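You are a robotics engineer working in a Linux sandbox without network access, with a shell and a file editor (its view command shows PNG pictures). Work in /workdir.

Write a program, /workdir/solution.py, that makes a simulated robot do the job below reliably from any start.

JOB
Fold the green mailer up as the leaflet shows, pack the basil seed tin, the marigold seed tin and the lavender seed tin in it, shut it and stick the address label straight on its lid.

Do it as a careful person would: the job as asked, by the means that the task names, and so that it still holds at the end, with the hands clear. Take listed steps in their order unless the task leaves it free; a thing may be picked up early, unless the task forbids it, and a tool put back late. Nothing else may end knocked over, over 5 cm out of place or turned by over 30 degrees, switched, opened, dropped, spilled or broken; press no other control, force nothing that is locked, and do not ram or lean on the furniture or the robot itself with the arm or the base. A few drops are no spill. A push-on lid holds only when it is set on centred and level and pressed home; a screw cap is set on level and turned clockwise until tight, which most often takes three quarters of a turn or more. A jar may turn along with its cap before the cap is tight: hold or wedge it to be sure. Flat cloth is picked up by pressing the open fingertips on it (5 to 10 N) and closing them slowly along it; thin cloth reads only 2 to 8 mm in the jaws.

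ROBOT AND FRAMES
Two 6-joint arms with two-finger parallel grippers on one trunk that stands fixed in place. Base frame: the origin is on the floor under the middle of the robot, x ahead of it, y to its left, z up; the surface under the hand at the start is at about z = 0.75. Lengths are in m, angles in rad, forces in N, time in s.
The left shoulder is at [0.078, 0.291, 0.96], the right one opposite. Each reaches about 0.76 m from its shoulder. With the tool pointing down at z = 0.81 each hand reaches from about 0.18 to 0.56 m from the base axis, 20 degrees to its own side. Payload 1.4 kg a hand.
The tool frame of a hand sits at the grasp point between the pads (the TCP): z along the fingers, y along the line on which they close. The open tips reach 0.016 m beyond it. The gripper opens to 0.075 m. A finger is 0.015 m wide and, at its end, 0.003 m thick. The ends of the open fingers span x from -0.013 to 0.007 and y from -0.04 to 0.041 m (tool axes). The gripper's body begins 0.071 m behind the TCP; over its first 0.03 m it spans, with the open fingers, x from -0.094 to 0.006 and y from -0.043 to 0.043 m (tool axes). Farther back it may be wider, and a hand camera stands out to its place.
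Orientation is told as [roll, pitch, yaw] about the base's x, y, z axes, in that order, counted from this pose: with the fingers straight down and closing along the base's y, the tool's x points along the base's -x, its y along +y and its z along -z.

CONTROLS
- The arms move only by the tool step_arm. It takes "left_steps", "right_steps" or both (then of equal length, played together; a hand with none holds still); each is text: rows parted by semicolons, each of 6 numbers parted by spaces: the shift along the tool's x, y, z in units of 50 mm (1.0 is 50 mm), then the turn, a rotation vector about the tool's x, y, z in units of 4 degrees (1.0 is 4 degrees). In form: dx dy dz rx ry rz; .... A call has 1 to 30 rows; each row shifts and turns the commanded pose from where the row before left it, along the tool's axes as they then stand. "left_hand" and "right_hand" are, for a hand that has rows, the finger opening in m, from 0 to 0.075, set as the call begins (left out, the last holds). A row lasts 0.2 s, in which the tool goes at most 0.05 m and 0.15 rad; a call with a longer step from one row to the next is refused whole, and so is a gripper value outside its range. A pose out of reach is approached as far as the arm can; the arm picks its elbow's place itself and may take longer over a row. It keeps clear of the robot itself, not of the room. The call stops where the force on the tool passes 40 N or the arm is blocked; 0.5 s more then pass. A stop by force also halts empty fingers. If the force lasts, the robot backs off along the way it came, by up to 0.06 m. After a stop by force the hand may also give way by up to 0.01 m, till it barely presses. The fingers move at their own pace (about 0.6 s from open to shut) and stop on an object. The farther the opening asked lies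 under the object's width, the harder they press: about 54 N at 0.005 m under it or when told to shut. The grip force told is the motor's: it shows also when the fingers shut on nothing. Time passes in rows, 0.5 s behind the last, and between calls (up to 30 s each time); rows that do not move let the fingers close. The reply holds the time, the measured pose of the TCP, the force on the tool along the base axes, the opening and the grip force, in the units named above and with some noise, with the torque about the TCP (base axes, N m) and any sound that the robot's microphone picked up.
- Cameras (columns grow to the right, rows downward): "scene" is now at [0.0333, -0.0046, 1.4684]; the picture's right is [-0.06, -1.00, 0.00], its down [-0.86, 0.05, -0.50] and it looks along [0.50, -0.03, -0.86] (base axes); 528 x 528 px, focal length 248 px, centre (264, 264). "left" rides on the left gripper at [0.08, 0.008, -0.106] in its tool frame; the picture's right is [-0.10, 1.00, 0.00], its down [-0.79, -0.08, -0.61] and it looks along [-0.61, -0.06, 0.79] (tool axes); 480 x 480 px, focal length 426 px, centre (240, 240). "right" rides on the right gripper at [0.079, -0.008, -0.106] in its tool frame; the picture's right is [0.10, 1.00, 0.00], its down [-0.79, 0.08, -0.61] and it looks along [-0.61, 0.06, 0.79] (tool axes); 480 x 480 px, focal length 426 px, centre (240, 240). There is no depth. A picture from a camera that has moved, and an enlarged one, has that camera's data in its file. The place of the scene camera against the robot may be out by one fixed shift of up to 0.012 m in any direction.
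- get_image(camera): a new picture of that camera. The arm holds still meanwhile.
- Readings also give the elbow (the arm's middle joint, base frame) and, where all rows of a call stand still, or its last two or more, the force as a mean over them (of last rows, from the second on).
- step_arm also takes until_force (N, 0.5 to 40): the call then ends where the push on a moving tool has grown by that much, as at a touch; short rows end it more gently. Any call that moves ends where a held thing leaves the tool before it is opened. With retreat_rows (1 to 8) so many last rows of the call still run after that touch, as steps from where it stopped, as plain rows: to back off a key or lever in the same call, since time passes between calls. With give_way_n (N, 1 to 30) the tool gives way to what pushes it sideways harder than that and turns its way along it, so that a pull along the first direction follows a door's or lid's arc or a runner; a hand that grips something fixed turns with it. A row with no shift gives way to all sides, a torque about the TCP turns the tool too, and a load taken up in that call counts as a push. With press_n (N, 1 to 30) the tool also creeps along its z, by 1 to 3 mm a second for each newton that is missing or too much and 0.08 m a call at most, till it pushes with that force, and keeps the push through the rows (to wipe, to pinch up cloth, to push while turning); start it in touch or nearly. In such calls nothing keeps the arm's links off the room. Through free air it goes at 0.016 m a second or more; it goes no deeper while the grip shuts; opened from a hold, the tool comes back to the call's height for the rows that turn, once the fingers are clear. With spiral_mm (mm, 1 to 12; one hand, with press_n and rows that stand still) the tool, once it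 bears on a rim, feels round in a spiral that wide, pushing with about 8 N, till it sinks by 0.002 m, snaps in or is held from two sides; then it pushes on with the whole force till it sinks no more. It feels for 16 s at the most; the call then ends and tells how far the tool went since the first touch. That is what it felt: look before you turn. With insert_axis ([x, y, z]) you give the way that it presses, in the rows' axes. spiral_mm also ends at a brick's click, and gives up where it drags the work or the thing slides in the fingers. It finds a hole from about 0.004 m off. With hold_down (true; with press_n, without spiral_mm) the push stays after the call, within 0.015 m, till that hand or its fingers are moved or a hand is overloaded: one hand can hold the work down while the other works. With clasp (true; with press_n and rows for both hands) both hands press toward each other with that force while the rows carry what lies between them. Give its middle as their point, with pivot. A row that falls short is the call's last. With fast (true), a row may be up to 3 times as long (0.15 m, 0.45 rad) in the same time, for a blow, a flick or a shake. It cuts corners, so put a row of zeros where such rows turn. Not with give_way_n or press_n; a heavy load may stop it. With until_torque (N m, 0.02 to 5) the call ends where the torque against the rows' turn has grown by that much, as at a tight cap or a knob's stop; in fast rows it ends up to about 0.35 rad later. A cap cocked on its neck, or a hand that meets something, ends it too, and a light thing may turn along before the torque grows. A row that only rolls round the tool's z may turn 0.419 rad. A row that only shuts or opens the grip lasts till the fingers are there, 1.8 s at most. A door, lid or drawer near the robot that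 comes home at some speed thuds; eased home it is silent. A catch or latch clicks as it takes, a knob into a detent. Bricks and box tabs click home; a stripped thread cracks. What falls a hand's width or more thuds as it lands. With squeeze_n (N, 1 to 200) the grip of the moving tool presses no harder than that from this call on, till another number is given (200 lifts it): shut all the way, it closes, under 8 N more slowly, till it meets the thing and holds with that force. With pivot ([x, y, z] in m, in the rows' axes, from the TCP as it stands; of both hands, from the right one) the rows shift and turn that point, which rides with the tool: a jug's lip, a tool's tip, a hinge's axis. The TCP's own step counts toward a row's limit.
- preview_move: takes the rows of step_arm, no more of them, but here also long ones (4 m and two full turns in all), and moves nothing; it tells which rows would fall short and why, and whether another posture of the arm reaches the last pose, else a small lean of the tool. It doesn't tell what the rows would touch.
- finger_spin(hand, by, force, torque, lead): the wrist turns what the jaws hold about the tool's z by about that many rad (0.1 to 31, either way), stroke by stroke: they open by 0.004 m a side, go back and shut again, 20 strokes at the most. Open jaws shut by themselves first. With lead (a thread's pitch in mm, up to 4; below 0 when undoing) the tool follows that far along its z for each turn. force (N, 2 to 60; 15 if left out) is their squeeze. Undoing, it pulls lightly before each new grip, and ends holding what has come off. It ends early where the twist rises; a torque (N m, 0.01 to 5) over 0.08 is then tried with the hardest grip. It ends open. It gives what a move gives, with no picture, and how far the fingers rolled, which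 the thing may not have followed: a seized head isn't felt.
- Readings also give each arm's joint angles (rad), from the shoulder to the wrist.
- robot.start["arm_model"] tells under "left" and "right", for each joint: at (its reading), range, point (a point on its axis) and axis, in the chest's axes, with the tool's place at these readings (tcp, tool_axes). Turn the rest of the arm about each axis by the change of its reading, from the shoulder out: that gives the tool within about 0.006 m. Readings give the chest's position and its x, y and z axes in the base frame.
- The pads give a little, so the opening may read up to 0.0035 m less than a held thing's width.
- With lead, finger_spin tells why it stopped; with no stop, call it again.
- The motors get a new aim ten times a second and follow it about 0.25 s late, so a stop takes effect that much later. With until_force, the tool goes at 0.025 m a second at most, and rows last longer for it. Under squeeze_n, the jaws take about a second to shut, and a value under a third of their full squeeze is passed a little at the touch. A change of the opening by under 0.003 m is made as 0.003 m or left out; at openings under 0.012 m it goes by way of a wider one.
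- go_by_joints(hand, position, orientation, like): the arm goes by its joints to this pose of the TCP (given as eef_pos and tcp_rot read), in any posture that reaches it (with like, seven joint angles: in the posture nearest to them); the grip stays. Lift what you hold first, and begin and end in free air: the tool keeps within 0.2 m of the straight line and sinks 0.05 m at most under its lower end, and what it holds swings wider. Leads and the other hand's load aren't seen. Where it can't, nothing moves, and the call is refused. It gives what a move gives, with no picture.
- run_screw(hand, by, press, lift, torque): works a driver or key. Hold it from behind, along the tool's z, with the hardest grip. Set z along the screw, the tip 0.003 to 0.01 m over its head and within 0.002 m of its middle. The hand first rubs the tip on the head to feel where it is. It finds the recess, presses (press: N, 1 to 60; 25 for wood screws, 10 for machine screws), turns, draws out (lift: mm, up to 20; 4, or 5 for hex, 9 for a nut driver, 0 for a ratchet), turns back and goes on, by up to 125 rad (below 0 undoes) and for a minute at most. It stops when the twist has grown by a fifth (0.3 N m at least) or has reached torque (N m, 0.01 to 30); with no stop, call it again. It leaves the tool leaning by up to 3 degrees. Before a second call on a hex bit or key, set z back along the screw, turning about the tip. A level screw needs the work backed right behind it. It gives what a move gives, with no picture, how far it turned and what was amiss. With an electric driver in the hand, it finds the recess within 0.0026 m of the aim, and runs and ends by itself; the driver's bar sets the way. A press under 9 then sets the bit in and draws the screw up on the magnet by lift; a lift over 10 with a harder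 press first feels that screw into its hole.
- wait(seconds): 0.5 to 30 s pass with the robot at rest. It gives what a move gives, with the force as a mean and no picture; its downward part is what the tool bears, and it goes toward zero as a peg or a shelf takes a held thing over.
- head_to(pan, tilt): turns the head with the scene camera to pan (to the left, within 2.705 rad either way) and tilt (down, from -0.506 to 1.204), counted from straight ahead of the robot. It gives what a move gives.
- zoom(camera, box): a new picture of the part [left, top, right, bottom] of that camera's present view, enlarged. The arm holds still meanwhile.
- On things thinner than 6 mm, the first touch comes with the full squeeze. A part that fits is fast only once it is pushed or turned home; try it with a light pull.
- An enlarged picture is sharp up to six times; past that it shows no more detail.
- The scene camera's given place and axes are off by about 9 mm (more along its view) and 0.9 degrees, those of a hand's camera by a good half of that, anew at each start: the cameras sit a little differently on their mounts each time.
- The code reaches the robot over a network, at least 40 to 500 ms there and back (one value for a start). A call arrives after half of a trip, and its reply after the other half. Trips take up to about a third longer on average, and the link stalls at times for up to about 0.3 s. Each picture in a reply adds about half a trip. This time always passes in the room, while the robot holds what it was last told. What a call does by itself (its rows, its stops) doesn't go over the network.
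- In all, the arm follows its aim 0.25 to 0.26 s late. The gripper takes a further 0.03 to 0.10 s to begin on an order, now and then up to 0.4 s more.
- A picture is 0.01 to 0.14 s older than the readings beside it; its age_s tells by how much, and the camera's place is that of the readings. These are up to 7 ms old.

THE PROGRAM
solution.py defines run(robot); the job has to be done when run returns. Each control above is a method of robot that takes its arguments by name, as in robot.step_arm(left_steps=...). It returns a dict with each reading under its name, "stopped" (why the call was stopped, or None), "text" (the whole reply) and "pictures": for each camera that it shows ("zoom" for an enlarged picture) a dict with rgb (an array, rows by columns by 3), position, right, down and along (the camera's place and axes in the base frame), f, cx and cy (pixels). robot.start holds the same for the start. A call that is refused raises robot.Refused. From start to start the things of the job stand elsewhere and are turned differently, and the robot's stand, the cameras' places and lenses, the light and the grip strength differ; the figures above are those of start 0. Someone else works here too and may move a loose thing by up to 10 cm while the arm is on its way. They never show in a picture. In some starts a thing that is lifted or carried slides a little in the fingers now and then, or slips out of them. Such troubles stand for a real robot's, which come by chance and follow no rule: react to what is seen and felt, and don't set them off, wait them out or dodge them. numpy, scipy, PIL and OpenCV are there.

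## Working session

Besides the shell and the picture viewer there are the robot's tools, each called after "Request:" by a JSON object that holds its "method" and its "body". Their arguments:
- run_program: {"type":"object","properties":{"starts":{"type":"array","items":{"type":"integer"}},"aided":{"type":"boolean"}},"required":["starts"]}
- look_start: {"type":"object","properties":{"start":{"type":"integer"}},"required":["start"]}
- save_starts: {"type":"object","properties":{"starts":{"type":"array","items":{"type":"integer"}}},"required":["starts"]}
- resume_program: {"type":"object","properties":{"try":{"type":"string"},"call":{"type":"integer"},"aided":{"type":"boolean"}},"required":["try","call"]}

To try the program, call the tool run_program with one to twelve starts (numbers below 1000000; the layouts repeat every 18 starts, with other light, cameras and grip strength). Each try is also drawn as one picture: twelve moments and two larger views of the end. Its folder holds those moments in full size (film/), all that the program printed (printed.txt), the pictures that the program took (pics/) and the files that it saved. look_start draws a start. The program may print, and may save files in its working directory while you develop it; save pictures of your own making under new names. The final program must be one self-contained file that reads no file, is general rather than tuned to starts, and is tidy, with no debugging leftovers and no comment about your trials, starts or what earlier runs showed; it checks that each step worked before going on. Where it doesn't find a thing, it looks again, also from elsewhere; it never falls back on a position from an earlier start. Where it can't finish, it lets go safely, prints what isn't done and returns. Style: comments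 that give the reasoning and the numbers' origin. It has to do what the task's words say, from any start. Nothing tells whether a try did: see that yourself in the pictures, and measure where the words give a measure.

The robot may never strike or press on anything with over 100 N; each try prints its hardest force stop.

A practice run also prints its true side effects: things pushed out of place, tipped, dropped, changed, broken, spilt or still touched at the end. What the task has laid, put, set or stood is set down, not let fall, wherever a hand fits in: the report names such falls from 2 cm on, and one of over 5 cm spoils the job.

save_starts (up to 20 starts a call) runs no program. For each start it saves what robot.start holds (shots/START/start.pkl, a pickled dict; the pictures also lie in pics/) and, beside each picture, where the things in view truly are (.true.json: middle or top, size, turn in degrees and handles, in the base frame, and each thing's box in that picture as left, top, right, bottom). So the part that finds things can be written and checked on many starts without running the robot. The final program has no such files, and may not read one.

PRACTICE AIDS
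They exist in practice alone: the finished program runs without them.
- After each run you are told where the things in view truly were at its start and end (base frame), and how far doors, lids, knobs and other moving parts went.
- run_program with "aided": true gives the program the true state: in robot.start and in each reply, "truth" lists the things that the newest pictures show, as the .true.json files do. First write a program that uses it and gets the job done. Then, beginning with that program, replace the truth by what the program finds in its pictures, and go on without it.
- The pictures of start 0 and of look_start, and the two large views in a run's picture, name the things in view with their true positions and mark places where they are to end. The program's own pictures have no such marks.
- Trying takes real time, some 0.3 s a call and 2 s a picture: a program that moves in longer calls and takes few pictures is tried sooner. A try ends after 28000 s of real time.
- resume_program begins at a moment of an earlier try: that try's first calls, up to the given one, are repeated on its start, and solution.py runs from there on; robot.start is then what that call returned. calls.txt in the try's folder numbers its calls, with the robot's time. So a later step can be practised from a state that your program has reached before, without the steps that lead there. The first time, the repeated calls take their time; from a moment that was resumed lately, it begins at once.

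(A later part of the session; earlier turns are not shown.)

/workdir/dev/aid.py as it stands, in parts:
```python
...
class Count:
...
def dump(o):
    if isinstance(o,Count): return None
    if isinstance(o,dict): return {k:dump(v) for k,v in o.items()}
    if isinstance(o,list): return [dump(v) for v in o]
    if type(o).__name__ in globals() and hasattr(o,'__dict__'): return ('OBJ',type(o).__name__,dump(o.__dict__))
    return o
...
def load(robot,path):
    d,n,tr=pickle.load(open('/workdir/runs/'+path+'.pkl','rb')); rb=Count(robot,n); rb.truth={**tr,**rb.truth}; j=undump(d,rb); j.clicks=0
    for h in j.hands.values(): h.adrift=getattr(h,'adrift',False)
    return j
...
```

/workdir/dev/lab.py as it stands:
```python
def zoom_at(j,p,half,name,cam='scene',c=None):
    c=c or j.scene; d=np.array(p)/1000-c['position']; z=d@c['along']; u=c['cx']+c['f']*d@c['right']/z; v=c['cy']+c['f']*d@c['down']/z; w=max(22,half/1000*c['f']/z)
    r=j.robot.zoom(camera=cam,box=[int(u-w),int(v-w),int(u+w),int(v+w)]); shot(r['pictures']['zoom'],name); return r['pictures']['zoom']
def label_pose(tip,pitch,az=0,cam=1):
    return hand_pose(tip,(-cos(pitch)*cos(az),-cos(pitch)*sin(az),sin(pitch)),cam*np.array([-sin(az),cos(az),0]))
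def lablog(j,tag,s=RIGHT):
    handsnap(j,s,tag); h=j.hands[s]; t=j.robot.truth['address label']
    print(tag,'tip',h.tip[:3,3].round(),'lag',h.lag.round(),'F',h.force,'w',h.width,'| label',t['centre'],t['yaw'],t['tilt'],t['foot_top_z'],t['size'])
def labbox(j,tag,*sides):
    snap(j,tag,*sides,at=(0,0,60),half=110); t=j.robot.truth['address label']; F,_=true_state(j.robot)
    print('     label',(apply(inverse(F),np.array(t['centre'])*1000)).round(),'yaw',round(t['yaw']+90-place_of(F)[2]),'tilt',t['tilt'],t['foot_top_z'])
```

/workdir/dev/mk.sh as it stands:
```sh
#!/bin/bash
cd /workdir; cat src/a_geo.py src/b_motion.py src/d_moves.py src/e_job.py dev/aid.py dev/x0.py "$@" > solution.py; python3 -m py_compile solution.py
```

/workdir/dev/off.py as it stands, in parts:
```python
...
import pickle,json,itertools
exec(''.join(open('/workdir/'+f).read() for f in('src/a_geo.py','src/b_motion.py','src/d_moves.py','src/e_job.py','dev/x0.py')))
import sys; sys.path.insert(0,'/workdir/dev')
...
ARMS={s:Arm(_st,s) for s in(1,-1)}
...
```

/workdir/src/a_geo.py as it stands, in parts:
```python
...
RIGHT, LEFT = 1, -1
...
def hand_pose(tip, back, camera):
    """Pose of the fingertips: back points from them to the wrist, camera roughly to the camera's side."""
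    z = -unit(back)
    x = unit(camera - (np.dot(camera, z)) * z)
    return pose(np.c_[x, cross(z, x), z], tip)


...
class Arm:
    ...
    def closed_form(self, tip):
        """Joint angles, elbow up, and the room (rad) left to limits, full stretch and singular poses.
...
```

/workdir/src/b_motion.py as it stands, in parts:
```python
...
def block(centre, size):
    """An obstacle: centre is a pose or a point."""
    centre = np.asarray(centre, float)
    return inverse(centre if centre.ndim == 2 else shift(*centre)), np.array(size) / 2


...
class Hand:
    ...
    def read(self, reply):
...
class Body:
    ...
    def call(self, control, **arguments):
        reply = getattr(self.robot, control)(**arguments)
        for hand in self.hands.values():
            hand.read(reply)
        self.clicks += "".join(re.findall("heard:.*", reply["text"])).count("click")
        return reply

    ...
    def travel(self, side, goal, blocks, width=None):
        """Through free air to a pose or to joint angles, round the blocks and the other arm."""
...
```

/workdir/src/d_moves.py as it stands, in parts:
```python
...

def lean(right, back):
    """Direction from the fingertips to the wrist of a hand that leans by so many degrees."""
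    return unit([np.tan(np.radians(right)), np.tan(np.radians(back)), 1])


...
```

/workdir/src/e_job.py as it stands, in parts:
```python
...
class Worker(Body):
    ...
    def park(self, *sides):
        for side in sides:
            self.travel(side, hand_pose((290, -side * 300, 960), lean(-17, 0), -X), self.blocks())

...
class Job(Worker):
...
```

Request:
{"method": "resume_program", "body": {"try": "071_start3", "call": 908, "aided": true}}

```text
start 3: the program ran to its end; ended at 1718 s after 73 calls; force stops 0; side effects: none; picture: runs/072_start3/film.png
truly, at the start (base frame, m): green mailer middle [0.461, -0.066, 0.751], turned -93.0 degrees; basil seed tin middle [0.474, 0.274, 0.782], turned -87.0 degrees; green mailer inside top [0.465, -0.066, 0.752], turned -93.0 degrees; marigold seed tin middle [0.478, 0.198, 0.782], turned -87.0 degrees; lavender seed tin middle [0.55, 0.278, 0.782], turned -87.0 degrees; address label middle [0.524, -0.42, 0.825], turned -90.0 degrees; label feeder middle [0.56, -0.42, 0.787], turned -90.0 degrees; green mailer right inner wall middle [0.453, -0.231, 0.751], turned to 0.0 degrees (shut 90.0, open 0.0); green mailer right front ear middle [0.379, -0.168, 0.751], turned to -0.0 degrees (shut 90.0, open 0.0); green mailer right wall top middle [0.454, -0.204, 0.751], turned to 0.0 degrees (shut 90.0, open 0.0); seed tin tray middle [0.514, 0.238, 0.765], turned -87.0 degrees; green mailer right outer wall middle [0.455, -0.177, 0.751], turned to -0.0 degrees (shut 90.0, open 0.0); tomato seed tin middle [0.554, 0.202, 0.782], turned -87.0 degrees; green mailer right back ear middle [0.532, -0.176, 0.751], turned to 0.0 degrees (shut 90.0, open 0.0)
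truly, at the end (base frame, m): address label middle [0.47, -0.048, 0.8], turned -65.0 degrees; seed tin tray middle [0.514, 0.238, 0.765], turned -87.0 degrees; green mailer right front ear middle [0.469, -0.117, 0.775], turned to 89.5 degrees (shut 90.0, open 0.0); green mailer left wall top middle [0.424, 0.047, 0.801], turned to 95.2 degrees (shut 90.0, open 0.0); tomato seed tin middle [0.554, 0.202, 0.782], turned -87.0 degrees; green mailer right wall top middle [0.497, -0.104, 0.801], turned to 88.3 degrees (shut 90.0, open 0.0); green mailer front wall middle [0.412, -0.052, 0.776], turned to 89.4 degrees (shut 90.0, open 0.0); green mailer left outer wall middle [0.423, 0.049, 0.776], turned to 89.5 degrees (shut 90.0, open 0.0); green mailer tuck flap middle [0.414, -0.051, 0.775], turned to 88.4 degrees (shut 90.0, open 0.0); green mailer left front ear middle [0.396, 0.034, 0.775], turned to 89.5 degrees (shut 90.0, open 0.0); green mailer left inner wall middle [0.425, 0.045, 0.776], turned to 84.5 degrees (shut 90.0, open 0.0); green mailer left lid wing middle [0.425, 0.041, 0.781], turned to 88.4 degrees (shut 90.0, open 0.0); green mailer right lid wing middle [0.493, -0.099, 0.781], turned to 88.8 degrees (shut 90.0, open 0.0); green mailer right outer wall middle [0.498, -0.106, 0.776], turned to 89.5 degrees (shut 90.0, open 0.0); green mailer right inner wall middle [0.496, -0.101, 0.777], turned to 90.8 degrees (shut 90.0, open 0.0); label feeder middle [0.56, -0.42, 0.787], turned -90.0 degrees
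truly, parts that move: green mailer right inner wall turns from 90 (shut) to 0 (open) degrees: 0 at the start, 0 to 90.8 on the way, 90.8 at the end; green mailer right front ear turns from 90 (shut) to 0 (open) degrees: -0 at the start, -0 to 89.5 on the way, 89.5 at the end; green mailer right wall top turns from 90 (shut) to 0 (open) degrees: 0 at the start, 0 to 88.4 on the way, 88.3 at the end; green mailer right outer wall turns from 90 (shut) to 0 (open) degrees: -0 at the start, -0 to 89.5 on the way, 89.5 at the end; green mailer right back ear turns from 90 (shut) to 0 (open) degrees: 0 at the start, 0 to 0 on the way, 0 at the end; green mailer right lid wing turns from 90 (shut) to 0 (open) degrees: 88.8 at the start, 88.6 to 88.8 on the way, 88.8 at the end; green mailer lid turns from 90 (shut) to 0 (open) degrees: 91.1 at the start, 86.8 to 91.5 on the way, 91.1 at the end; green mailer back wall turns from 90 (shut) to 0 (open) degrees: 91.1 at the start, 90.8 to 91.5 on the way, 91.1 at the end
   SAYS 908 taken
s9 R p=[ 21 -30  62] lag=[-1  0  1] rot=0 F=[ 0 -1  0] w=0.4 | Ri=91 Rfe=90 Rt=88 Ro=90 Rbe=90 Lfe=90 Li=84 Lt=95 Lo=90 Lbe=90 front=89 back=91 Rw=89 lid=87 tuck=92 Lw=88 | box [0 2 1] yaw 26 tilt 0
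     label [23.  3. 64.] yaw -1 tilt 2 [0.802, 0.825]
held R p=[ 21 -31  61] lag=[-1  1  3] rot=1 F=[-1  2 -3] w=0.4 L p=[23  8 54] lag=[ 2  5 -1] rot=1 F=[-1 -2 14] w=0.0 | lid=91 | box [0 1 1] yaw 26 tilt 0
     label [22.  4. 62.] yaw -1 tilt 4 [0.801, 0.824]
open R p=[ 21 -29  63] lag=[-1 -1  1] rot=1 F=[0 0 0] w=14.0 L p=[22  8 54] lag=[3 6 0] rot=1 F=[-1 -1 14] w=0.0 |  | box [0 1 1] yaw 26 tilt 0
     label [22.  2. 60.] yaw -1 tilt 1 [0.8, 0.821]
   SAYS 940 taken
b8 R p=[ 21 -43  58] lag=[-1  5  8] rot=2 F=[ 1  1 -1] w=14.0 L p=[22  8 54] lag=[3 6 0] rot=1 F=[-1 -1 15] w=0.0 | tuck=91 | box [0 1 1] yaw 26 tilt 0
     label [22.  0. 55.] yaw -1 tilt 1 [0.8, 0.809]
b20 R p=[ 21 -54  62] lag=[-1  4  7] rot=2 F=[ 0  2 -1] w=14.0 L p=[22  8 54] lag=[3 6 0] rot=1 F=[-1 -1 15] w=0.0 |  | box [0 1 1] yaw 26 tilt 0
     label [22.  0. 52.] yaw -1 tilt 1 [0.799, 0.805]
b40 R p=[ 21 -73  70] lag=[-1  3  6] rot=1 F=[ 1  1 -1] w=14.0 L p=[23  8 54] lag=[2 6 0] rot=1 F=[ 0 -1 14] w=0.0 |  | box [0 1 1] yaw 26 tilt 0
     label [22.  0. 52.] yaw -1 tilt 1 [0.799, 0.806]
   SAYS 947 taken
off L p=[25  7 66] lag=[0 6 7] rot=1 F=[2 1 0] w=0.0 | tuck=89 | box [0 1 1] yaw 26 tilt 0
     label [22.  0. 50.] yaw -1 tilt 2 [0.798, 0.802]
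SAVED l3 call 952 t=1680
press L p=[20 33 55] lag=[ 5  5 -1] rot=1 F=[ 0 -1 13] w=0.0 |  | box [0 1 1] yaw 26 tilt 0
p36 L p=[23 33 65] lag=[2 4 8] rot=1 F=[ 1  0 -1] w=0.0 |  | box [0 1 1] yaw 26 tilt 0
     label [22.  0. 50.] yaw -1 tilt 2 [0.798, 0.802]
press L p=[ 23 -13  54] lag=[2 2 0] rot=0 F=[ 0  1 15] w=0.0 |  | box [0 1 1] yaw 26 tilt 0
p-12 L p=[ 23 -15  64] lag=[2 4 9] rot=1 F=[ 2  1 -2] w=0.0 |  | box [0 1 1] yaw 26 tilt 0
     label [22.  0. 50.] yaw -1 tilt 2 [0.798, 0.802]
press L p=[ 23 -37  53] lag=[2 0 0] rot=0 F=[0 0 8] w=0.0 |  | box [0 1 1] yaw 26 tilt 0
p-38 L p=[ 21 -41  62] lag=[ 4  4 11] rot=1 F=[1 0 0] w=0.0 |  | box [0 1 1] yaw 26 tilt 0
     label [22.  0. 50.] yaw -1 tilt 2 [0.798, 0.802]
end |  | box [0 1 1] yaw 26 tilt 0
     label [22.  0. 50.] yaw -1 tilt 2 [0.798, 0.802]
SAVED l4 call 981 t=1718
```

View /workdir/runs/072_start3/m0.png

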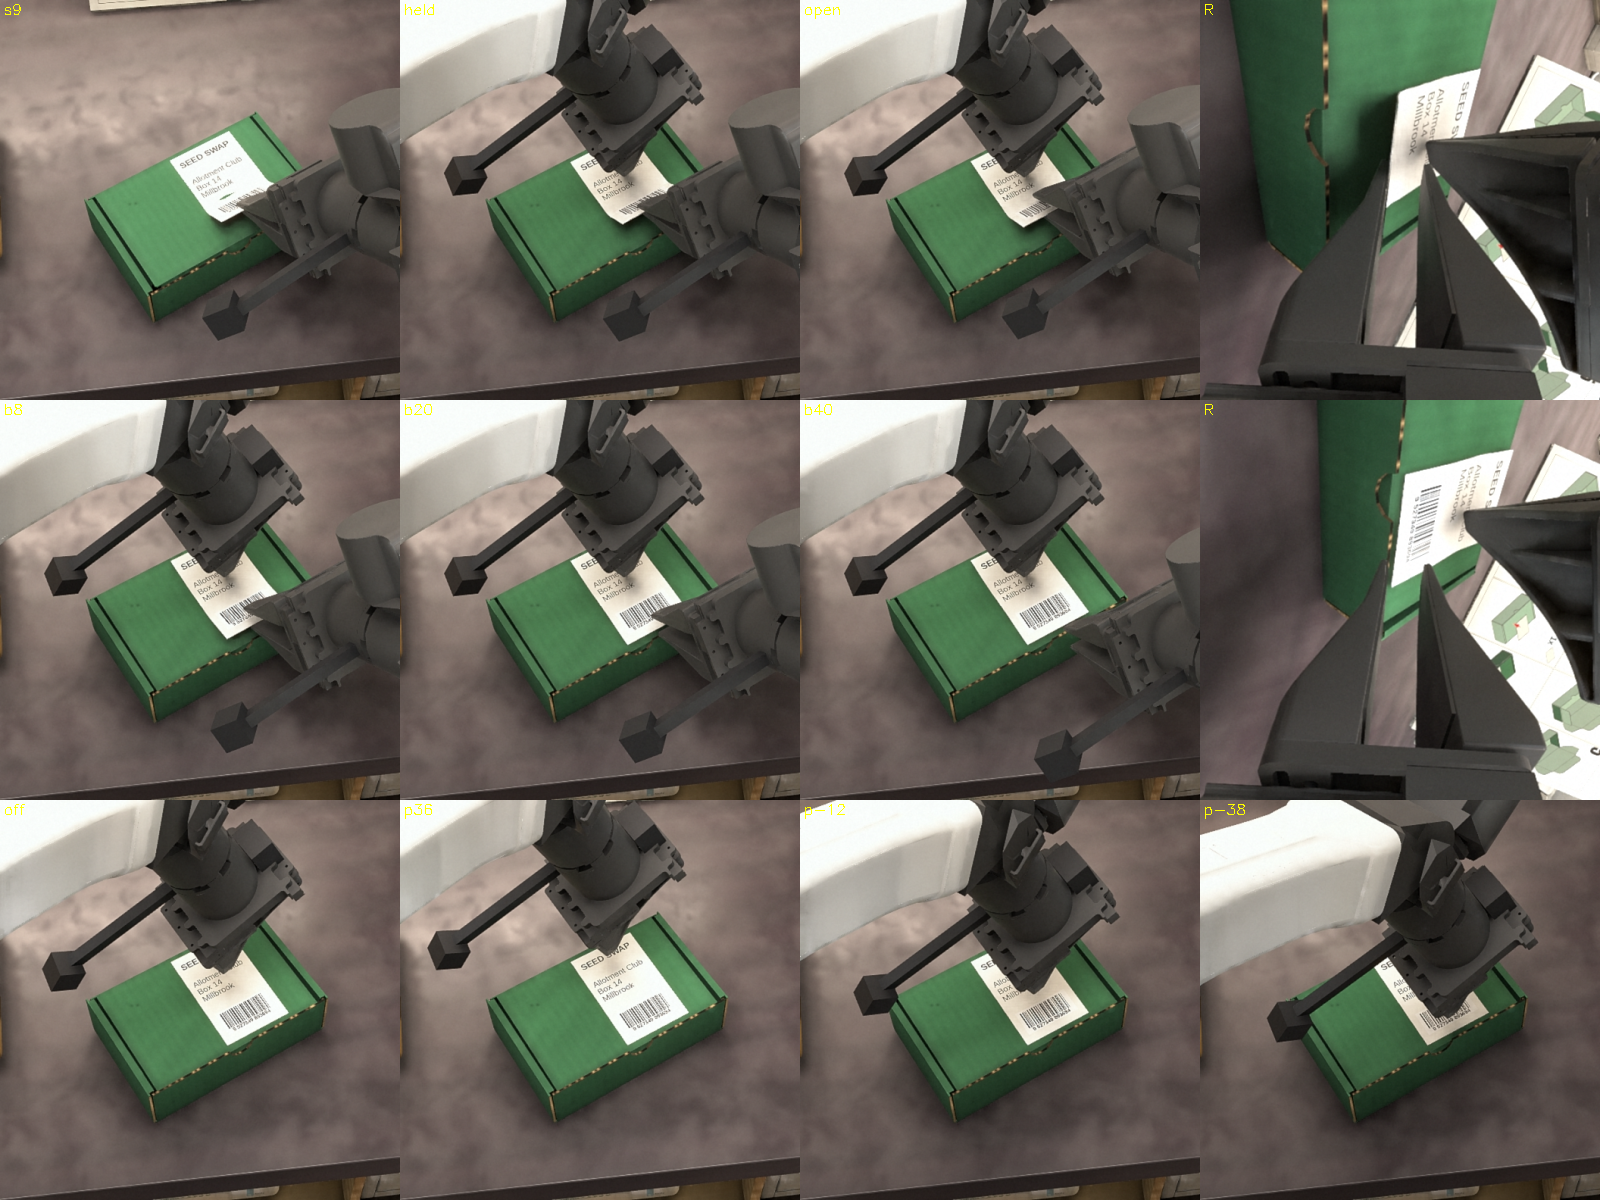

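```bash
cd /workdir && cat dev/flat.py dev/errfit.py; ls runs/072_start3/pics | head; cat runs/072_start3/pics/$(ls runs/072_start3/pics | grep json | head -1) | head -c 900; ls runs | tr '\n' ' '; for r in runs/0*; do echo -n "$(basename $r):$(ls $r/pics 2>/dev/null | grep -c png) "; done
```

```text
import sys; sys.path.insert(0,'dev')
from kin import *
import cv2
from scipy.optimize import least_squares
from scipy.ndimage import map_coordinates
HALF=np.array([(10.6,-103),(83.3,-103),(83.3,-101.7),(107.8,-100),(132.3,-85.7),(132.3,-59),(128.5,-55.2),None or (135.4,-54),(135.4,-51.8),(188.5,-48.3),(188.5,48.3),(135.4,51.8),(135.4,54),(128.5,55.4),(132.3,59.5),(132.3,86.7),(107.8,100.3),(83.3,102.2),(77.5,104.5),(88.5,109.5),(99.5,119.5),(109.5,134),(119.1,149.8),(119.1,189.4),(77.5,204.7),(77.5,208),(73.3,208),(73.3,233),(71,242),(64,250),(53,253.3),(0,253.3)])/1000
def outline(H=HALF,step=.004):
    P=np.vstack([H,H[-2::-1]*[-1,1]]); pts=[];nr=[];sid=[]
    for i,(a,b) in enumerate(zip(P[:-1],P[1:])):
        L=np.linalg.norm(b-a)
        if L<.012: continue
        n=int(L/step); t=(b-a)/L
        for k in range(n): pts.append(a+(b-a)*(k+.5)/n*.9+.05*(b-a)); nr.append([t[1],-t[0]]); sid.append(i)
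    return np.c_[pts,np.full(len(pts),.002)],np.c_[nr,np.zeros(len(pts))],np.array(sid)
def camT(c): return T_(Rot.from_matrix(np.c_[c['right'],c['down'],c['along']]).as_matrix(),c['position'])
def pj(c,T,P):
    d=(P-T[:3,3])@T[:3,:3]; return np.stack([c['cx']+c['f']*d[:,0]/d[:,2],c['cy']+c['f']*d[:,1]/d[:,2]],-1)-.5
def green(rgb):
    a=cv2.GaussianBlur(rgb.astype(np.float32),(0,0),.7); return a[...,1]-.5*(a[...,0]+a[...,2]),(a[...,1]-np.maximum(a[...,0],a[...,2]))/(a[...,1]+15)
def fitcam(c,B,H=HALF,T=None):
    P,N,sid=outline(H); P=P@B[:3,:3].T+B[:3,3]; N=N@B[:3,:3].T
    g,gn=green(c['rgb']); T=camT(c) if T is None else T; h,w=g.shape
    m=(gn>.1).astype(np.uint8); m=cv2.morphologyEx(m,cv2.MORPH_OPEN,np.ones((3,3)))
    mf=cv2.GaussianBlur(m.astype(np.float32),(0,0),1)
    for rad in (45,45,30,20,12,8,5,3,3):
        uv=pj(c,T,P); n=pj(c,T,P+N*.001)-uv; t=pj(c,T,P+np.cross([0,0,1],N)*.001)-uv
        n2=np.c_[t[:,1],-t[:,0]]; n2*=np.sign((n2*n).sum(1))[:,None]; n=n2/np.linalg.norm(n2,axis=1)[:,None]
        s=np.arange(-rad,rad+.01,.5); Q=uv[:,None]+s[None,:,None]*n[:,None]
        im=mf if rad>5 else g/30
        pr=map_coordinates(im,[Q[...,1],Q[...,0]],order=1,mode='nearest'); d=pr[:,:-2]-pr[:,2:]
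        dd=d*np.exp(-.5*(s[1:-1]/rad/.8)**2); k=np.clip(dd.argmax(1),1,d.shape[1]-2); i=np.arange(len(k))
        a,b_,cc=d[i,k-1],d[i,k],d[i,k+1]; off=s[1:-1][k]+.5*np.clip(.5*(a-cc)/np.minimum(a-2*b_+cc,-1e-6),-1,1)
        E=uv+off[:,None]*n; ok=(b_>.15)&(E>4).all(1)&(E<w-5).all(1)
        if ok.sum()<20: return None
        ctr=P[ok].mean(0)
        def mk(x): return T_(rv(x[3:]),x[:3]+ctr-rv(x[3:])@ctr)@T
        def res(x): return ((pj(c,mk(x),P[ok])-E[ok])*n[ok]).sum(1)
        pw=(300,100) if rad>10 else (1,1)
        r=least_squares(lambda x:np.r_[res(x),x[:3]*pw[0],x[3:]*pw[1]],np.zeros(6),loss='cauchy',f_scale=max(.4,rad/5),x_scale=.01); e=res(r.x); T=mk(r.x)
    J=r.jac[:-6]; inl=np.abs(e)<1
    return dict(T=T,n=inl.sum(),N=ok.sum(),rms=np.sqrt(np.mean(e[inl]**2)),P=P[ok][inl],E=E[ok][inl],nrm=n[ok][inl],sid=sid[ok][inl],e=e[inl],scale=np.linalg.norm(pj(c,T,P+N*.001)-pj(c,T,P),axis=1)[ok][inl])
if __name__=='__main__':
  for run,B in(('006_start3',T_(rv([0,0,np.radians(-92.9)]),[.461,-.066,.75])),('006_start16',T_(rv([0,0,np.radians(-85)]),[.442,-.103,.75]))):
    D=pickle.load(open(f'runs/{run}/data.pkl','rb')); out=[]; S={}
    np.set_printoptions(precision=1,suppress=True,linewidth=200)
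    for i,d in enumerate(D):
        if d['kind']=='scene' and i>0: continue
        if run.endswith('16') and i>40: break
        f=fitcam(d['pic'],B)
        if f is None: print(i,'none'); continue
        C=camT(d['pic']); h=d['kind']; M=meas(d['r'],h) if h!='scene' else C; Tt=f['T']@inv(C)@M
        print(i,h,f['n'],f['N'],round(f['rms'],2),(Tt[:3,3]-M[:3,3])*1000,np.degrees(logR(Tt[:3,:3]@M[:3,:3].T)))
        if h!='scene':
            out.append(dict(h=h,fit=f,C=C,M=M,q=qof(d['r'],h),c={k:v for k,v in d['pic'].items() if k!='rgb'},r=d['r']))
            for s_,e,sc in zip(f['sid'],f['e'],f['scale']): S.setdefault(s_,[]).append(-e/sc)
    print({int(k):round(float(np.median(v)),2) for k,v in sorted(S.items())})
    pickle.dump(out,open(f'runs/{run}/fits.pkl','wb'))
import sys; sys.path.insert(0,'dev')
from flat import *
MODEL=pickle.load(open('/workdir/shots/3/start.pkl','rb'))['arm_model']
np.set_printoptions(precision=1,suppress=True,linewidth=220)
def grav(k,q):
    T,P,A=k.chain(q); g=np.array([0,0,-9.81])
    # rough link masses
    pts=[(1,(P[1]+P[2])/2,1.4),(2,(P[2]+P[3])/2,1.0),(3,(P[3]+P[4])/2,.45),(4,P[5],.4),(5,P[5]+T[:3,2]*.04,.7)]
    return np.array([sum(m*np.cross(c-P[j],g)@A[j] for l,c,m in pts if l>=j) for j in range(6)])
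def X(x): return T_(rv(x[3:]),x[:3])
if __name__=='__main__':
 for run in('006_start3','006_start16'):
  F=pickle.load(open(f'runs/{run}/fits.pkl','rb'))
  for h in('right','left'):
    k=Kin(MODEL[h],np.array([0,0,.96]))
    A=[f for f in F if f['h']==h]
    for i,f in enumerate(A):
        f['dir']=np.sign(f['q']-A[i-1]['q']) if i else np.zeros(6); f['g']=grav(k,f['q'])
    A=[f for f in A[1:] if f['fit']['n']>75]
    if len(A)<10: continue
    print(run,h,len(A),'model-vs-read',np.abs([(k.fk(f['q'])[:3,3]-f['M'][:3,3])*1000 for f in A]).max(0), (inv(A[0]['M'])@A[0]['C'])[:3,3]*1000,(inv(A[5]['M'])@A[5]['C'])[:3,3]*1000)
    for mode in('off','off+g','off+g+sg','off+g+dir','off+g+sg+dir'):
        def pred(x,f):
            dq=x[:6].copy()
            if '+g' in mode: dq+=x[12:18]*f['g']
            if 'sg' in mode: dq+=x[18:24]*np.tanh(f['g']/.05)
            if 'dir' in mode: dq+=x[24:30]*f['dir']
            T=X(np.r_[x[30:32],0,0,0,0])@k.fk(f['q']+dq)@inv(k.fk(f['q']))@f['M']
            return T,T@inv(f['M'])@f['C']@X(x[6:12])
        def res(x,raw=False):
            o=[]
            for f in A:
                T,C=pred(x,f); Tt=f['fit']['T']@inv(C)@T
                o.append(np.r_[(Tt[:3,3]-T[:3,3])*1000,np.degrees(logR(Tt[:3,:3]@T[:3,:3].T))*4])
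            o=np.array(o)
            return o if raw else np.r_[o.ravel(),x[:6]/.04,x[6:9]/.004,x[9:12]/.008,x[12:30]/.02,x[30:]/.0005]
        r=least_squares(res,np.zeros(32),x_scale=.01); x=r.x*1000; o=res(r.x,True)
        print(' ',mode,'rms',np.round(o.std(0),2).tolist(),'off',x[:6],'cam',x[6:12],'g',x[12:18],'sg',x[18:24],'dir',x[24:30])
1016_zoom.json
1016_zoom.png
1024_zoom.json
1024_zoom.png
1026_zoom.json
1026_zoom.png
1027_right.json
1027_right.png
1029_zoom.json
1029_zoom.png
{"position": [0.037, -0.0089, 1.4724], "right": [-0.1067, -0.9943, 0.0], "down": [-0.8341, 0.0895, -0.5443], "along": [0.5412, -0.0581, -0.8389], "f": 1261.4, "cx": 312.0, "cy": 258.0, "age_s": 0.055}002_start3 003_start3 004_start3 005_start3 006_start16 006_start3 007_start3 008_start3 009_start3 010_start3 011_start3 012_start3 013_start3 014_start3 015_start16 015_start3 016_start16 017_start3 018_start3 019_start3 020_start3 021_start3 022_start3 023_start3 024_start3 025_start3 026_start3 027_start3 028_start3 029_start3 030_start3 031_start3 032_start3 033_start3 034_start3 035_start3 036_start3 037_start3 038_start3 039_start3 040_start3 041_start3 042_start3 043_start3 044_start3 045_start3 046_start3 047_start3 048_start3 049_start3 050_start3 051_start3 052_start3 053_start3 054_start3 055_start3 056_start3 057_start3 058_start3 059_start3 060_start3 061_start3 062_start3 063_start3 064_start3 065_start3 066_start3 067_start3 068_start3 069_start3 070_start3 071_start3 072_start3 002_start3:11 003_start3:4 004_start3:8 005_start3:14 006_start16:64 006_start3:64 007_start3:10 008_start3:6 009_start3:9 010_start3:8 011_start3:5 012_start3:9 013_start3:12 014_start3:14 015_start16:3 015_start3:3 016_start16:3 017_start3:9 018_start3:4 019_start3:10 020_start3:10 021_start3:0 022_start3:11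 023_start3:1 024_start3:5 025_start3:10 026_start3:2 027_start3:6 028_start3:14 029_start3:18 030_start3:13 031_start3:5 032_start3:11 033_start3:7 034_start3:3 035_start3:10 036_start3:20 037_start3:10 038_start3:3 039_start3:3 040_start3:10 041_start3:7 042_start3:10 043_start3:18 044_start3:6 045_start3:3 046_start3:8 047_start3:5 048_start3:13 049_start3:14 050_start3:11 051_start3:13 052_start3:9 053_start3:2 054_start3:3 055_start3:5 056_start3:4 057_start3:4 058_start3:9 059_start3:4 060_start3:9 061_start3:11 062_start3:13 063_start3:5 064_start3:5 065_start3:5 066_start3:10 067_start3:4 068_start3:3 069_start3:1 070_start3:7 071_start3:12 072_start3:14 
```

```bash
cd /workdir && python3 dev/errfit.py; python3 - <<'E'
import pickle,numpy as np,json
for s in range(18):
    st=pickle.load(open(f'/workdir/shots/{s}/start.pkl','rb')); c=st['pictures']['scene']; r=st['pictures']['right']
    print(s,np.round(c['position'],3),np.round(c['along'],2),round(c['f']),c['rgb'].shape[:2],round(r['f']),r['rgb'].shape[:2],st['head pan, tilt'],st['chest position'],np.round(st['left_eef_pos'],2),np.round(st['right_eef_pos'],2))
E
```

```text
006_start3 right 25 model-vs-read [0.5 0.5 0.7] [  81.    -7.8 -106.3] [  80.2   -6.4 -106.4]
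  off rms [1.16, 1.47, 1.26, 0.78, 0.87, 0.71] off [  7.3   4.1  -6.9  13.4  28.7 -34.8] cam [-1.4 -1.1  2.  -1.9  0.5 -1.3] g [-0.  0.  0. -0. -0. -0.] sg [-0.  0.  0.  0.  0.  0.] dir [-0.  0.  0. -0.  0. -0.]
  off+g rms [0.9, 1.48, 1.2, 0.81, 0.68, 0.72] off [  7.4   0.1  11.9  14.3  28.7 -34.7] cam [-1.3 -1.7  2.9 -2.1  0.4 -1.5] g [ 0.   0.5 -4.8 16.5 -2.4 -0. ] sg [-0.  0.  0.  0.  0.  0.] dir [0. 0. 0. 0. 0. 0.]
  off+g+sg rms [0.92, 1.47, 1.19, 0.83, 0.65, 0.73] off [  7.4   0.5   9.6  14.1  28.6 -34.7] cam [-1.3 -1.7  2.9 -2.   0.4 -1.5] g [ 0.   0.4 -4.8 14.4  1.8 -0. ] sg [-0.   0.1  2.4  1.  -1.1 -0. ] dir [-0. -0.  0. -0. -0.  0.]
  off+g+dir rms [0.78, 1.2, 1.18, 0.78, 0.69, 0.5] off [  8.5  12.1   5.6  12.   29.3 -33.9] cam [-1.3 -0.8  1.3 -2.9  0.4 -1.5] g [-0.  -0.2 -3.8 11.1 -3.8  0. ] sg [-0.  0. -0. -0. -0. -0.] dir [-3.1  0.4 -0.8 -0.7 -0.7  1. ]
  off+g+sg+dir rms [0.8, 1.19, 1.16, 0.8, 0.66, 0.51] off [  8.4  10.2   4.6  11.8  29.2 -33.9] cam [-1.3 -0.7  1.3 -2.8  0.4 -1.5] g [ 0.  -0.3 -3.8  8.8 -0.9  0. ] sg [ 0.   2.5  1.2  1.  -0.8  0. ] dir [-3.1  0.5 -0.7 -0.7 -0.7  1. ]
006_start3 left 26 model-vs-read [0.7 0.5 0.6] [  80.6    7.4 -106.7] [  80.1    7.3 -107.4]
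  off rms [1.38, 2.35, 1.49, 1.02, 1.03, 0.72] off [-20.7  22.  -29.2  81.7  -7.9 -25.2] cam [-3.3 -1.   5.  -2.8  9.1 11.3] g [ 0.  0. -0.  0.  0.  0.] sg [ 0. -0.  0. -0.  0.  0.] dir [0. 0. 0. 0. 0. 0.]
  off+g rms [1.11, 2.31, 1.27, 1.24, 1.09, 0.73] off [-20.1  34.1 -45.8  78.8  -6.5 -24.6] cam [-3.2 -1.7  5.5 -0.9  7.8  9.8] g [ 0.  -1.   1.6 16.2  7.1  0. ] sg [ 0. -0. -0.  0.  0.  0.] dir [0. 0. 0. 0. 0. 0.]
  off+g+sg rms [1.11, 2.3, 1.24, 1.25, 1.07, 0.74] off [-20.1  26.9 -38.   79.4  -6.4 -24.6] cam [-3.2 -1.7  5.5 -0.6  7.7  9.7] g [-0.  -1.   2.  17.2 -4.7  0. ] sg [ 0.   6.7 -9.5 -1.2  2.7  0. ] dir [-0.  0. -0.  0.  0.  0.]
  off+g+dir rms [1.09, 1.95, 1.3, 1.19, 1.06, 0.88] off [-20.3  44.1 -50.6  80.1  -6.3 -25. ] cam [-3.3 -0.9  3.9 -1.9  7.8  9.8] g [ 0.  -1.3  1.6 10.1  4.3  0. ] sg [ 0. -0.  0. -0.  0.  0.] dir [-3.3  0.4  1.8  0.5 -1.7 -1.3]
  off+g+sg+dir rms [1.08, 1.93, 1.27, 1.2, 1.05, 0.89] off [-20.4  35.2 -41.7  80.3  -6.2 -25. ] cam [-3.3 -0.9  3.9 -1.5  7.7  9.8] g [ -0.   -1.2   1.9  10.9 -11.1   0. ] sg [ -0.    8.8 -10.4  -0.7   3.5   0.1] dir [-3.4  0.5  1.8  0.5 -1.8 -1.4]
006_start16 right 24 model-vs-read [0.7 0.6 0.6] [  79.7   -9.  -106.2] [  80.5   -8.8 -106.4]
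  off rms [1.67, 1.66, 1.24, 0.68, 1.04, 0.62] off [  5.4   6.3 -16.4  46.5  22.  -37.8] cam [-1.9 -2.4  1.2  8.2  1.1  2. ] g [ 0. -0. -0.  0.  0.  0.] sg [0. 0. 0. 0. 0. 0.] dir [ 0.  0.  0.  0. -0.  0.]
  off+g rms [1.26, 1.63, 1.16, 0.94, 0.9, 0.64] off [  5.4  15.7 -12.   48.8  22.1 -37.6] cam [-1.8 -3.2  2.   7.9  0.7  1.5] g [ 0.  -0.6 -2.9 18.2 -6.5 -0. ] sg [0. 0. 0. 0. 0. 0.] dir [0. 0. 0. 0. 0. 0.]
  off+g+sg rms [1.31, 1.63, 1.13, 0.92, 0.81, 0.64] off [  5.1  13.6  -9.4  48.3  22.  -38. ] cam [-1.8 -3.1  1.9  8.   0.6  1.4] g [ 0.  -0.7 -2.9 13.7 -7.7 -0. ] sg [-0.   3.4 -2.4  2.   0.2 -0. ] dir [ 0. -0. -0.  0. -0.  0.]
  off+g+dir rms [0.98, 1.35, 1.13, 0.9, 0.93, 0.56] off [  6.4  28.5 -29.   47.8  22.3 -36.7] cam [-1.8 -2.4  0.1  6.9  0.6  1.4] g [  0.   -1.3  -0.1   8.9 -11.3   0. ] sg [ 0. -0. -0. -0.  0. -0.] dir [-3.9  0.5  0.5 -1.4 -2.  -0.4]
  off+g+sg+dir rms [1.05, 1.37, 1.09, 0.86, 0.82, 0.56] off [  6.1  24.4 -22.6  47.1  22.2 -37.1] cam [-1.7 -2.3 -0.   6.9  0.4  1.2] g [  0.   -1.4  -0.2   3.6 -16.3   0. ] sg [-0.   6.1 -5.6  2.4  1.2  0. ] dir [-4.   0.6  0.5 -1.2 -1.9 -0.4]
0 [ 0.033 -0.005  1.468] [ 0.5  -0.03 -0.86] 248 (528, 528) 426 (480, 480) [-0.058, 1.044] [0.0001, 0.0, 0.9598] [0.29 0.15 0.99] [ 0.32 -0.09  0.96]
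1 [ 0.019 -0.003  1.457] [ 0.36 -0.02 -0.93] 229 (528, 528) 426 (480, 480) [-0.044, 1.201] [-0.0, -0.0001, 0.96] [0.34 0.21 0.96] [ 0.28 -0.43  0.98]
2 [0.047 0.009 1.483] [ 0.64  0.06 -0.76] 201 (528, 528) 426 (480, 480) [0.096, 0.871] [-0.0001, 0.0001, 0.9601] [0.22 0.5  1.02] [ 0.26 -0.07  0.96]
3 [ 0.037 -0.009  1.472] [ 0.54 -0.06 -0.84] 210 (528, 528) 426 (480, 480) [-0.106, 0.995] [-0.0001, 0.0, 0.9599] [0.26 0.47 0.96] [ 0.27 -0.45  0.96]
4 [ 0.028 -0.024  1.467] [ 0.46 -0.15 -0.87] 273 (528, 528) 426 (480, 480) [-0.321, 1.065] [0.0, 0.0001, 0.9602] [0.27 0.02 0.96] [ 0.31 -0.3   0.97]
5 [ 0.027 -0.021  1.465] [ 0.45 -0.13 -0.88] 216 (528, 528) 426 (480, 480) [-0.284, 1.086] [-0.0, 0.0, 0.9601] [0.29 0.42 0.96] [ 0.31 -0.24  1.01]
6 [ 0.039 -0.011  1.475] [ 0.56 -0.07 -0.82] 267 (528, 528) 426 (480, 480) [-0.127, 0.969] [0.0002, 0.0001, 0.9599] [0.25 0.48 0.96] [ 0.32 -0.09  0.96]
7 [ 4.900e-02 -1.000e-03  1.485e+00] [ 0.66 -0.01 -0.75] 216 (528, 528) 426 (480, 480) [-0.014, 0.848] [0.0001, -0.0, 0.96] [0.25 0.48 0.96] [ 0.27 -0.45  1.  ]
8 [0.033 0.002 1.468] [ 0.5   0.01 -0.87] 270 (528, 528) 426 (480, 480) [0.024, 1.045] [-0.0, 0.0, 0.9602] [0.23 0.5  0.96] [ 0.27 -0.03  0.96]
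9 [ 0.025 -0.013  1.462] [ 0.43 -0.08 -0.9 ] 251 (528, 528) 426 (480, 480) [-0.185, 1.122] [0.0002, 0.0, 0.9602] [0.32 0.11 0.97] [ 0.35 -0.18  0.96]
10 [0.024 0.004 1.461] [ 0.41  0.02 -0.91] 268 (528, 528) 426 (480, 480) [0.051, 1.145] [0.0001, 0.0, 0.9598] [0.32 0.23 1.02] [ 0.3  -0.39  0.96]
11 [0.029 0.005 1.465] [ 0.46  0.03 -0.89] 249 (528, 528) 426 (480, 480) [0.073, 1.093] [0.0001, -0.0, 0.9599] [0.27 0.3  1.01] [0.27 0.   0.99]
12 [ 0.026 -0.02   1.464] [ 0.44 -0.12 -0.89] 206 (528, 528) 426 (480, 480) [-0.272, 1.098] [0.0001, -0.0001, 0.96] [0.27 0.45 0.96] [ 0.31 -0.12  0.96]
13 [ 0.029 -0.025  1.469] [ 0.48 -0.16 -0.86] 239 (528, 528) 426 (480, 480) [-0.323, 1.042] [-0.0, -0.0, 0.9599] [0.27 0.06 0.96] [ 0.33 -0.22  1.  ]
14 [ 0.027 -0.011  1.464] [ 0.45 -0.07 -0.89] 216 (528, 528) 426 (480, 480) [-0.154, 1.101] [-0.0001, 0.0001, 0.9599] [0.28 0.45 0.99] [ 0.34 -0.19  0.96]
15 [ 0.023 -0.025  1.463] [ 0.42 -0.15 -0.9 ] 205 (528, 528) 426 (480, 480) [-0.342, 1.11] [-0.0001, -0.0002, 0.9599] [0.28 0.44 0.96] [ 0.33 -0.21  0.96]
16 [ 0.051 -0.023  1.493] [ 0.7  -0.16 -0.7 ] 201 (528, 528) 426 (480, 480) [-0.229, 0.773] [0.0001, 0.0001, 0.9601] [0.27 0.45 1.  ] [ 0.25 -0.47  0.96]
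17 [ 0.022 -0.01   1.46 ] [ 0.39 -0.06 -0.92] 210 (528, 528) 426 (480, 480) [-0.15, 1.161] [0.0, -0.0, 0.96] [0.28 0.44 0.96] [ 0.25 -0.48  1.  ]
```

```bash
cd /workdir && python3 - <<'E'
s=open('src/e_job.py').read()
s=s.replace("hand_pose((290, -side * 300, 960), lean(-17, 0), -X)","hand_pose((235, -side * 440, 960), lean(-12, 0), (-1, side * .8, 0))")
open('src/e_job.py','w').write(s)
E
cat > /tmp/t.py <<'E'
exec(open('/workdir/dev/off.py').read())
for s in(1,-1):
    print(ARMS[s].closed_form(hand_pose((235,-s*440,960),lean(-12,0),(-1,s*.8,0))))
    print(ARMS[s].closed_form(hand_pose((290, -s * 300, 960), lean(-17, 0), -X)))
    print(ARMS[s].closed_form(hand_pose((235,-s*440,960),lean(-12,0),(1,-s*.8,0))))
E
python3 /tmp/t.py
```

```text
(array([-0.78, -0.17,  1.99,  1.17,  1.42, -0.08]), np.float64(0.3622721735392649))
(array([ 0.  , -0.29,  2.08,  1.05,  1.57,  0.  ]), np.float64(0.4826352840840864))
(array([-0.82, -0.51,  2.27,  1.24,  1.42,  3.01]), np.float64(-0.9547614530717299))
(array([-0.78, -0.17,  1.99,  1.17,  1.42, -0.08]), np.float64(0.36222814295640515))
(array([ 0.  , -0.29,  2.08,  1.05,  1.57,  0.  ]), np.float64(0.4825845958446078))
(array([-0.82, -0.51,  2.27,  1.24,  1.42,  3.01]), np.float64(-0.9549486350959304))
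```

```bash
cd /workdir && python3 - <<'E'
s=open('src/e_job.py').read()
s=s.replace("hand_pose((235, -side * 440, 960), lean(-12, 0), (-1, side * .8, 0))","PARKED")
open('src/e_job.py','w').write(s)
s=open('src/d_moves.py').read()
s=s.replace('''def lean(right, back):''','''PARKED = np.array([-.8, -.2, 1.95, 1.15, 1.57, 0])  # joints: drawn back and swung out of the scene camera's view


def lean(right, back):''')
open('src/d_moves.py','w').write(s)
E
cat > dev/y1.py <<'E'
def run(robot):
    j=Job(Count(robot,0)); D={}
    blocks=[block((700,0,780),(1000,3000,200)),block((-30,0,700),(90,90,1400)),block((50,0,825),(240,850,80))]
    for s in(RIGHT,LEFT): j.travel(s,PARKED,blocks)
    j.call('head_to',pan=-.08,tilt=1.05)
    r=j.robot.get_image(camera='scene'); j.scene=D['scene']=r['pictures']['scene']; T=dict(j.robot.truth)
    D['wide']=zoom_at(j,(420,-60,750),580,'wide')
    for n,key,h in(('mailer','green mailer',290),('tray','seed tin tray',130),('label','address label',110)):
        D[n]=zoom_at(j,np.array(T[key]['centre'])*1000,h,n)
    D['truth']=j.robot.truth; pickle.dump(D,open('data.pkl','wb'))
E
dev/mk.sh dev/lab.py dev/y1.py
```

```text
(no output)
```

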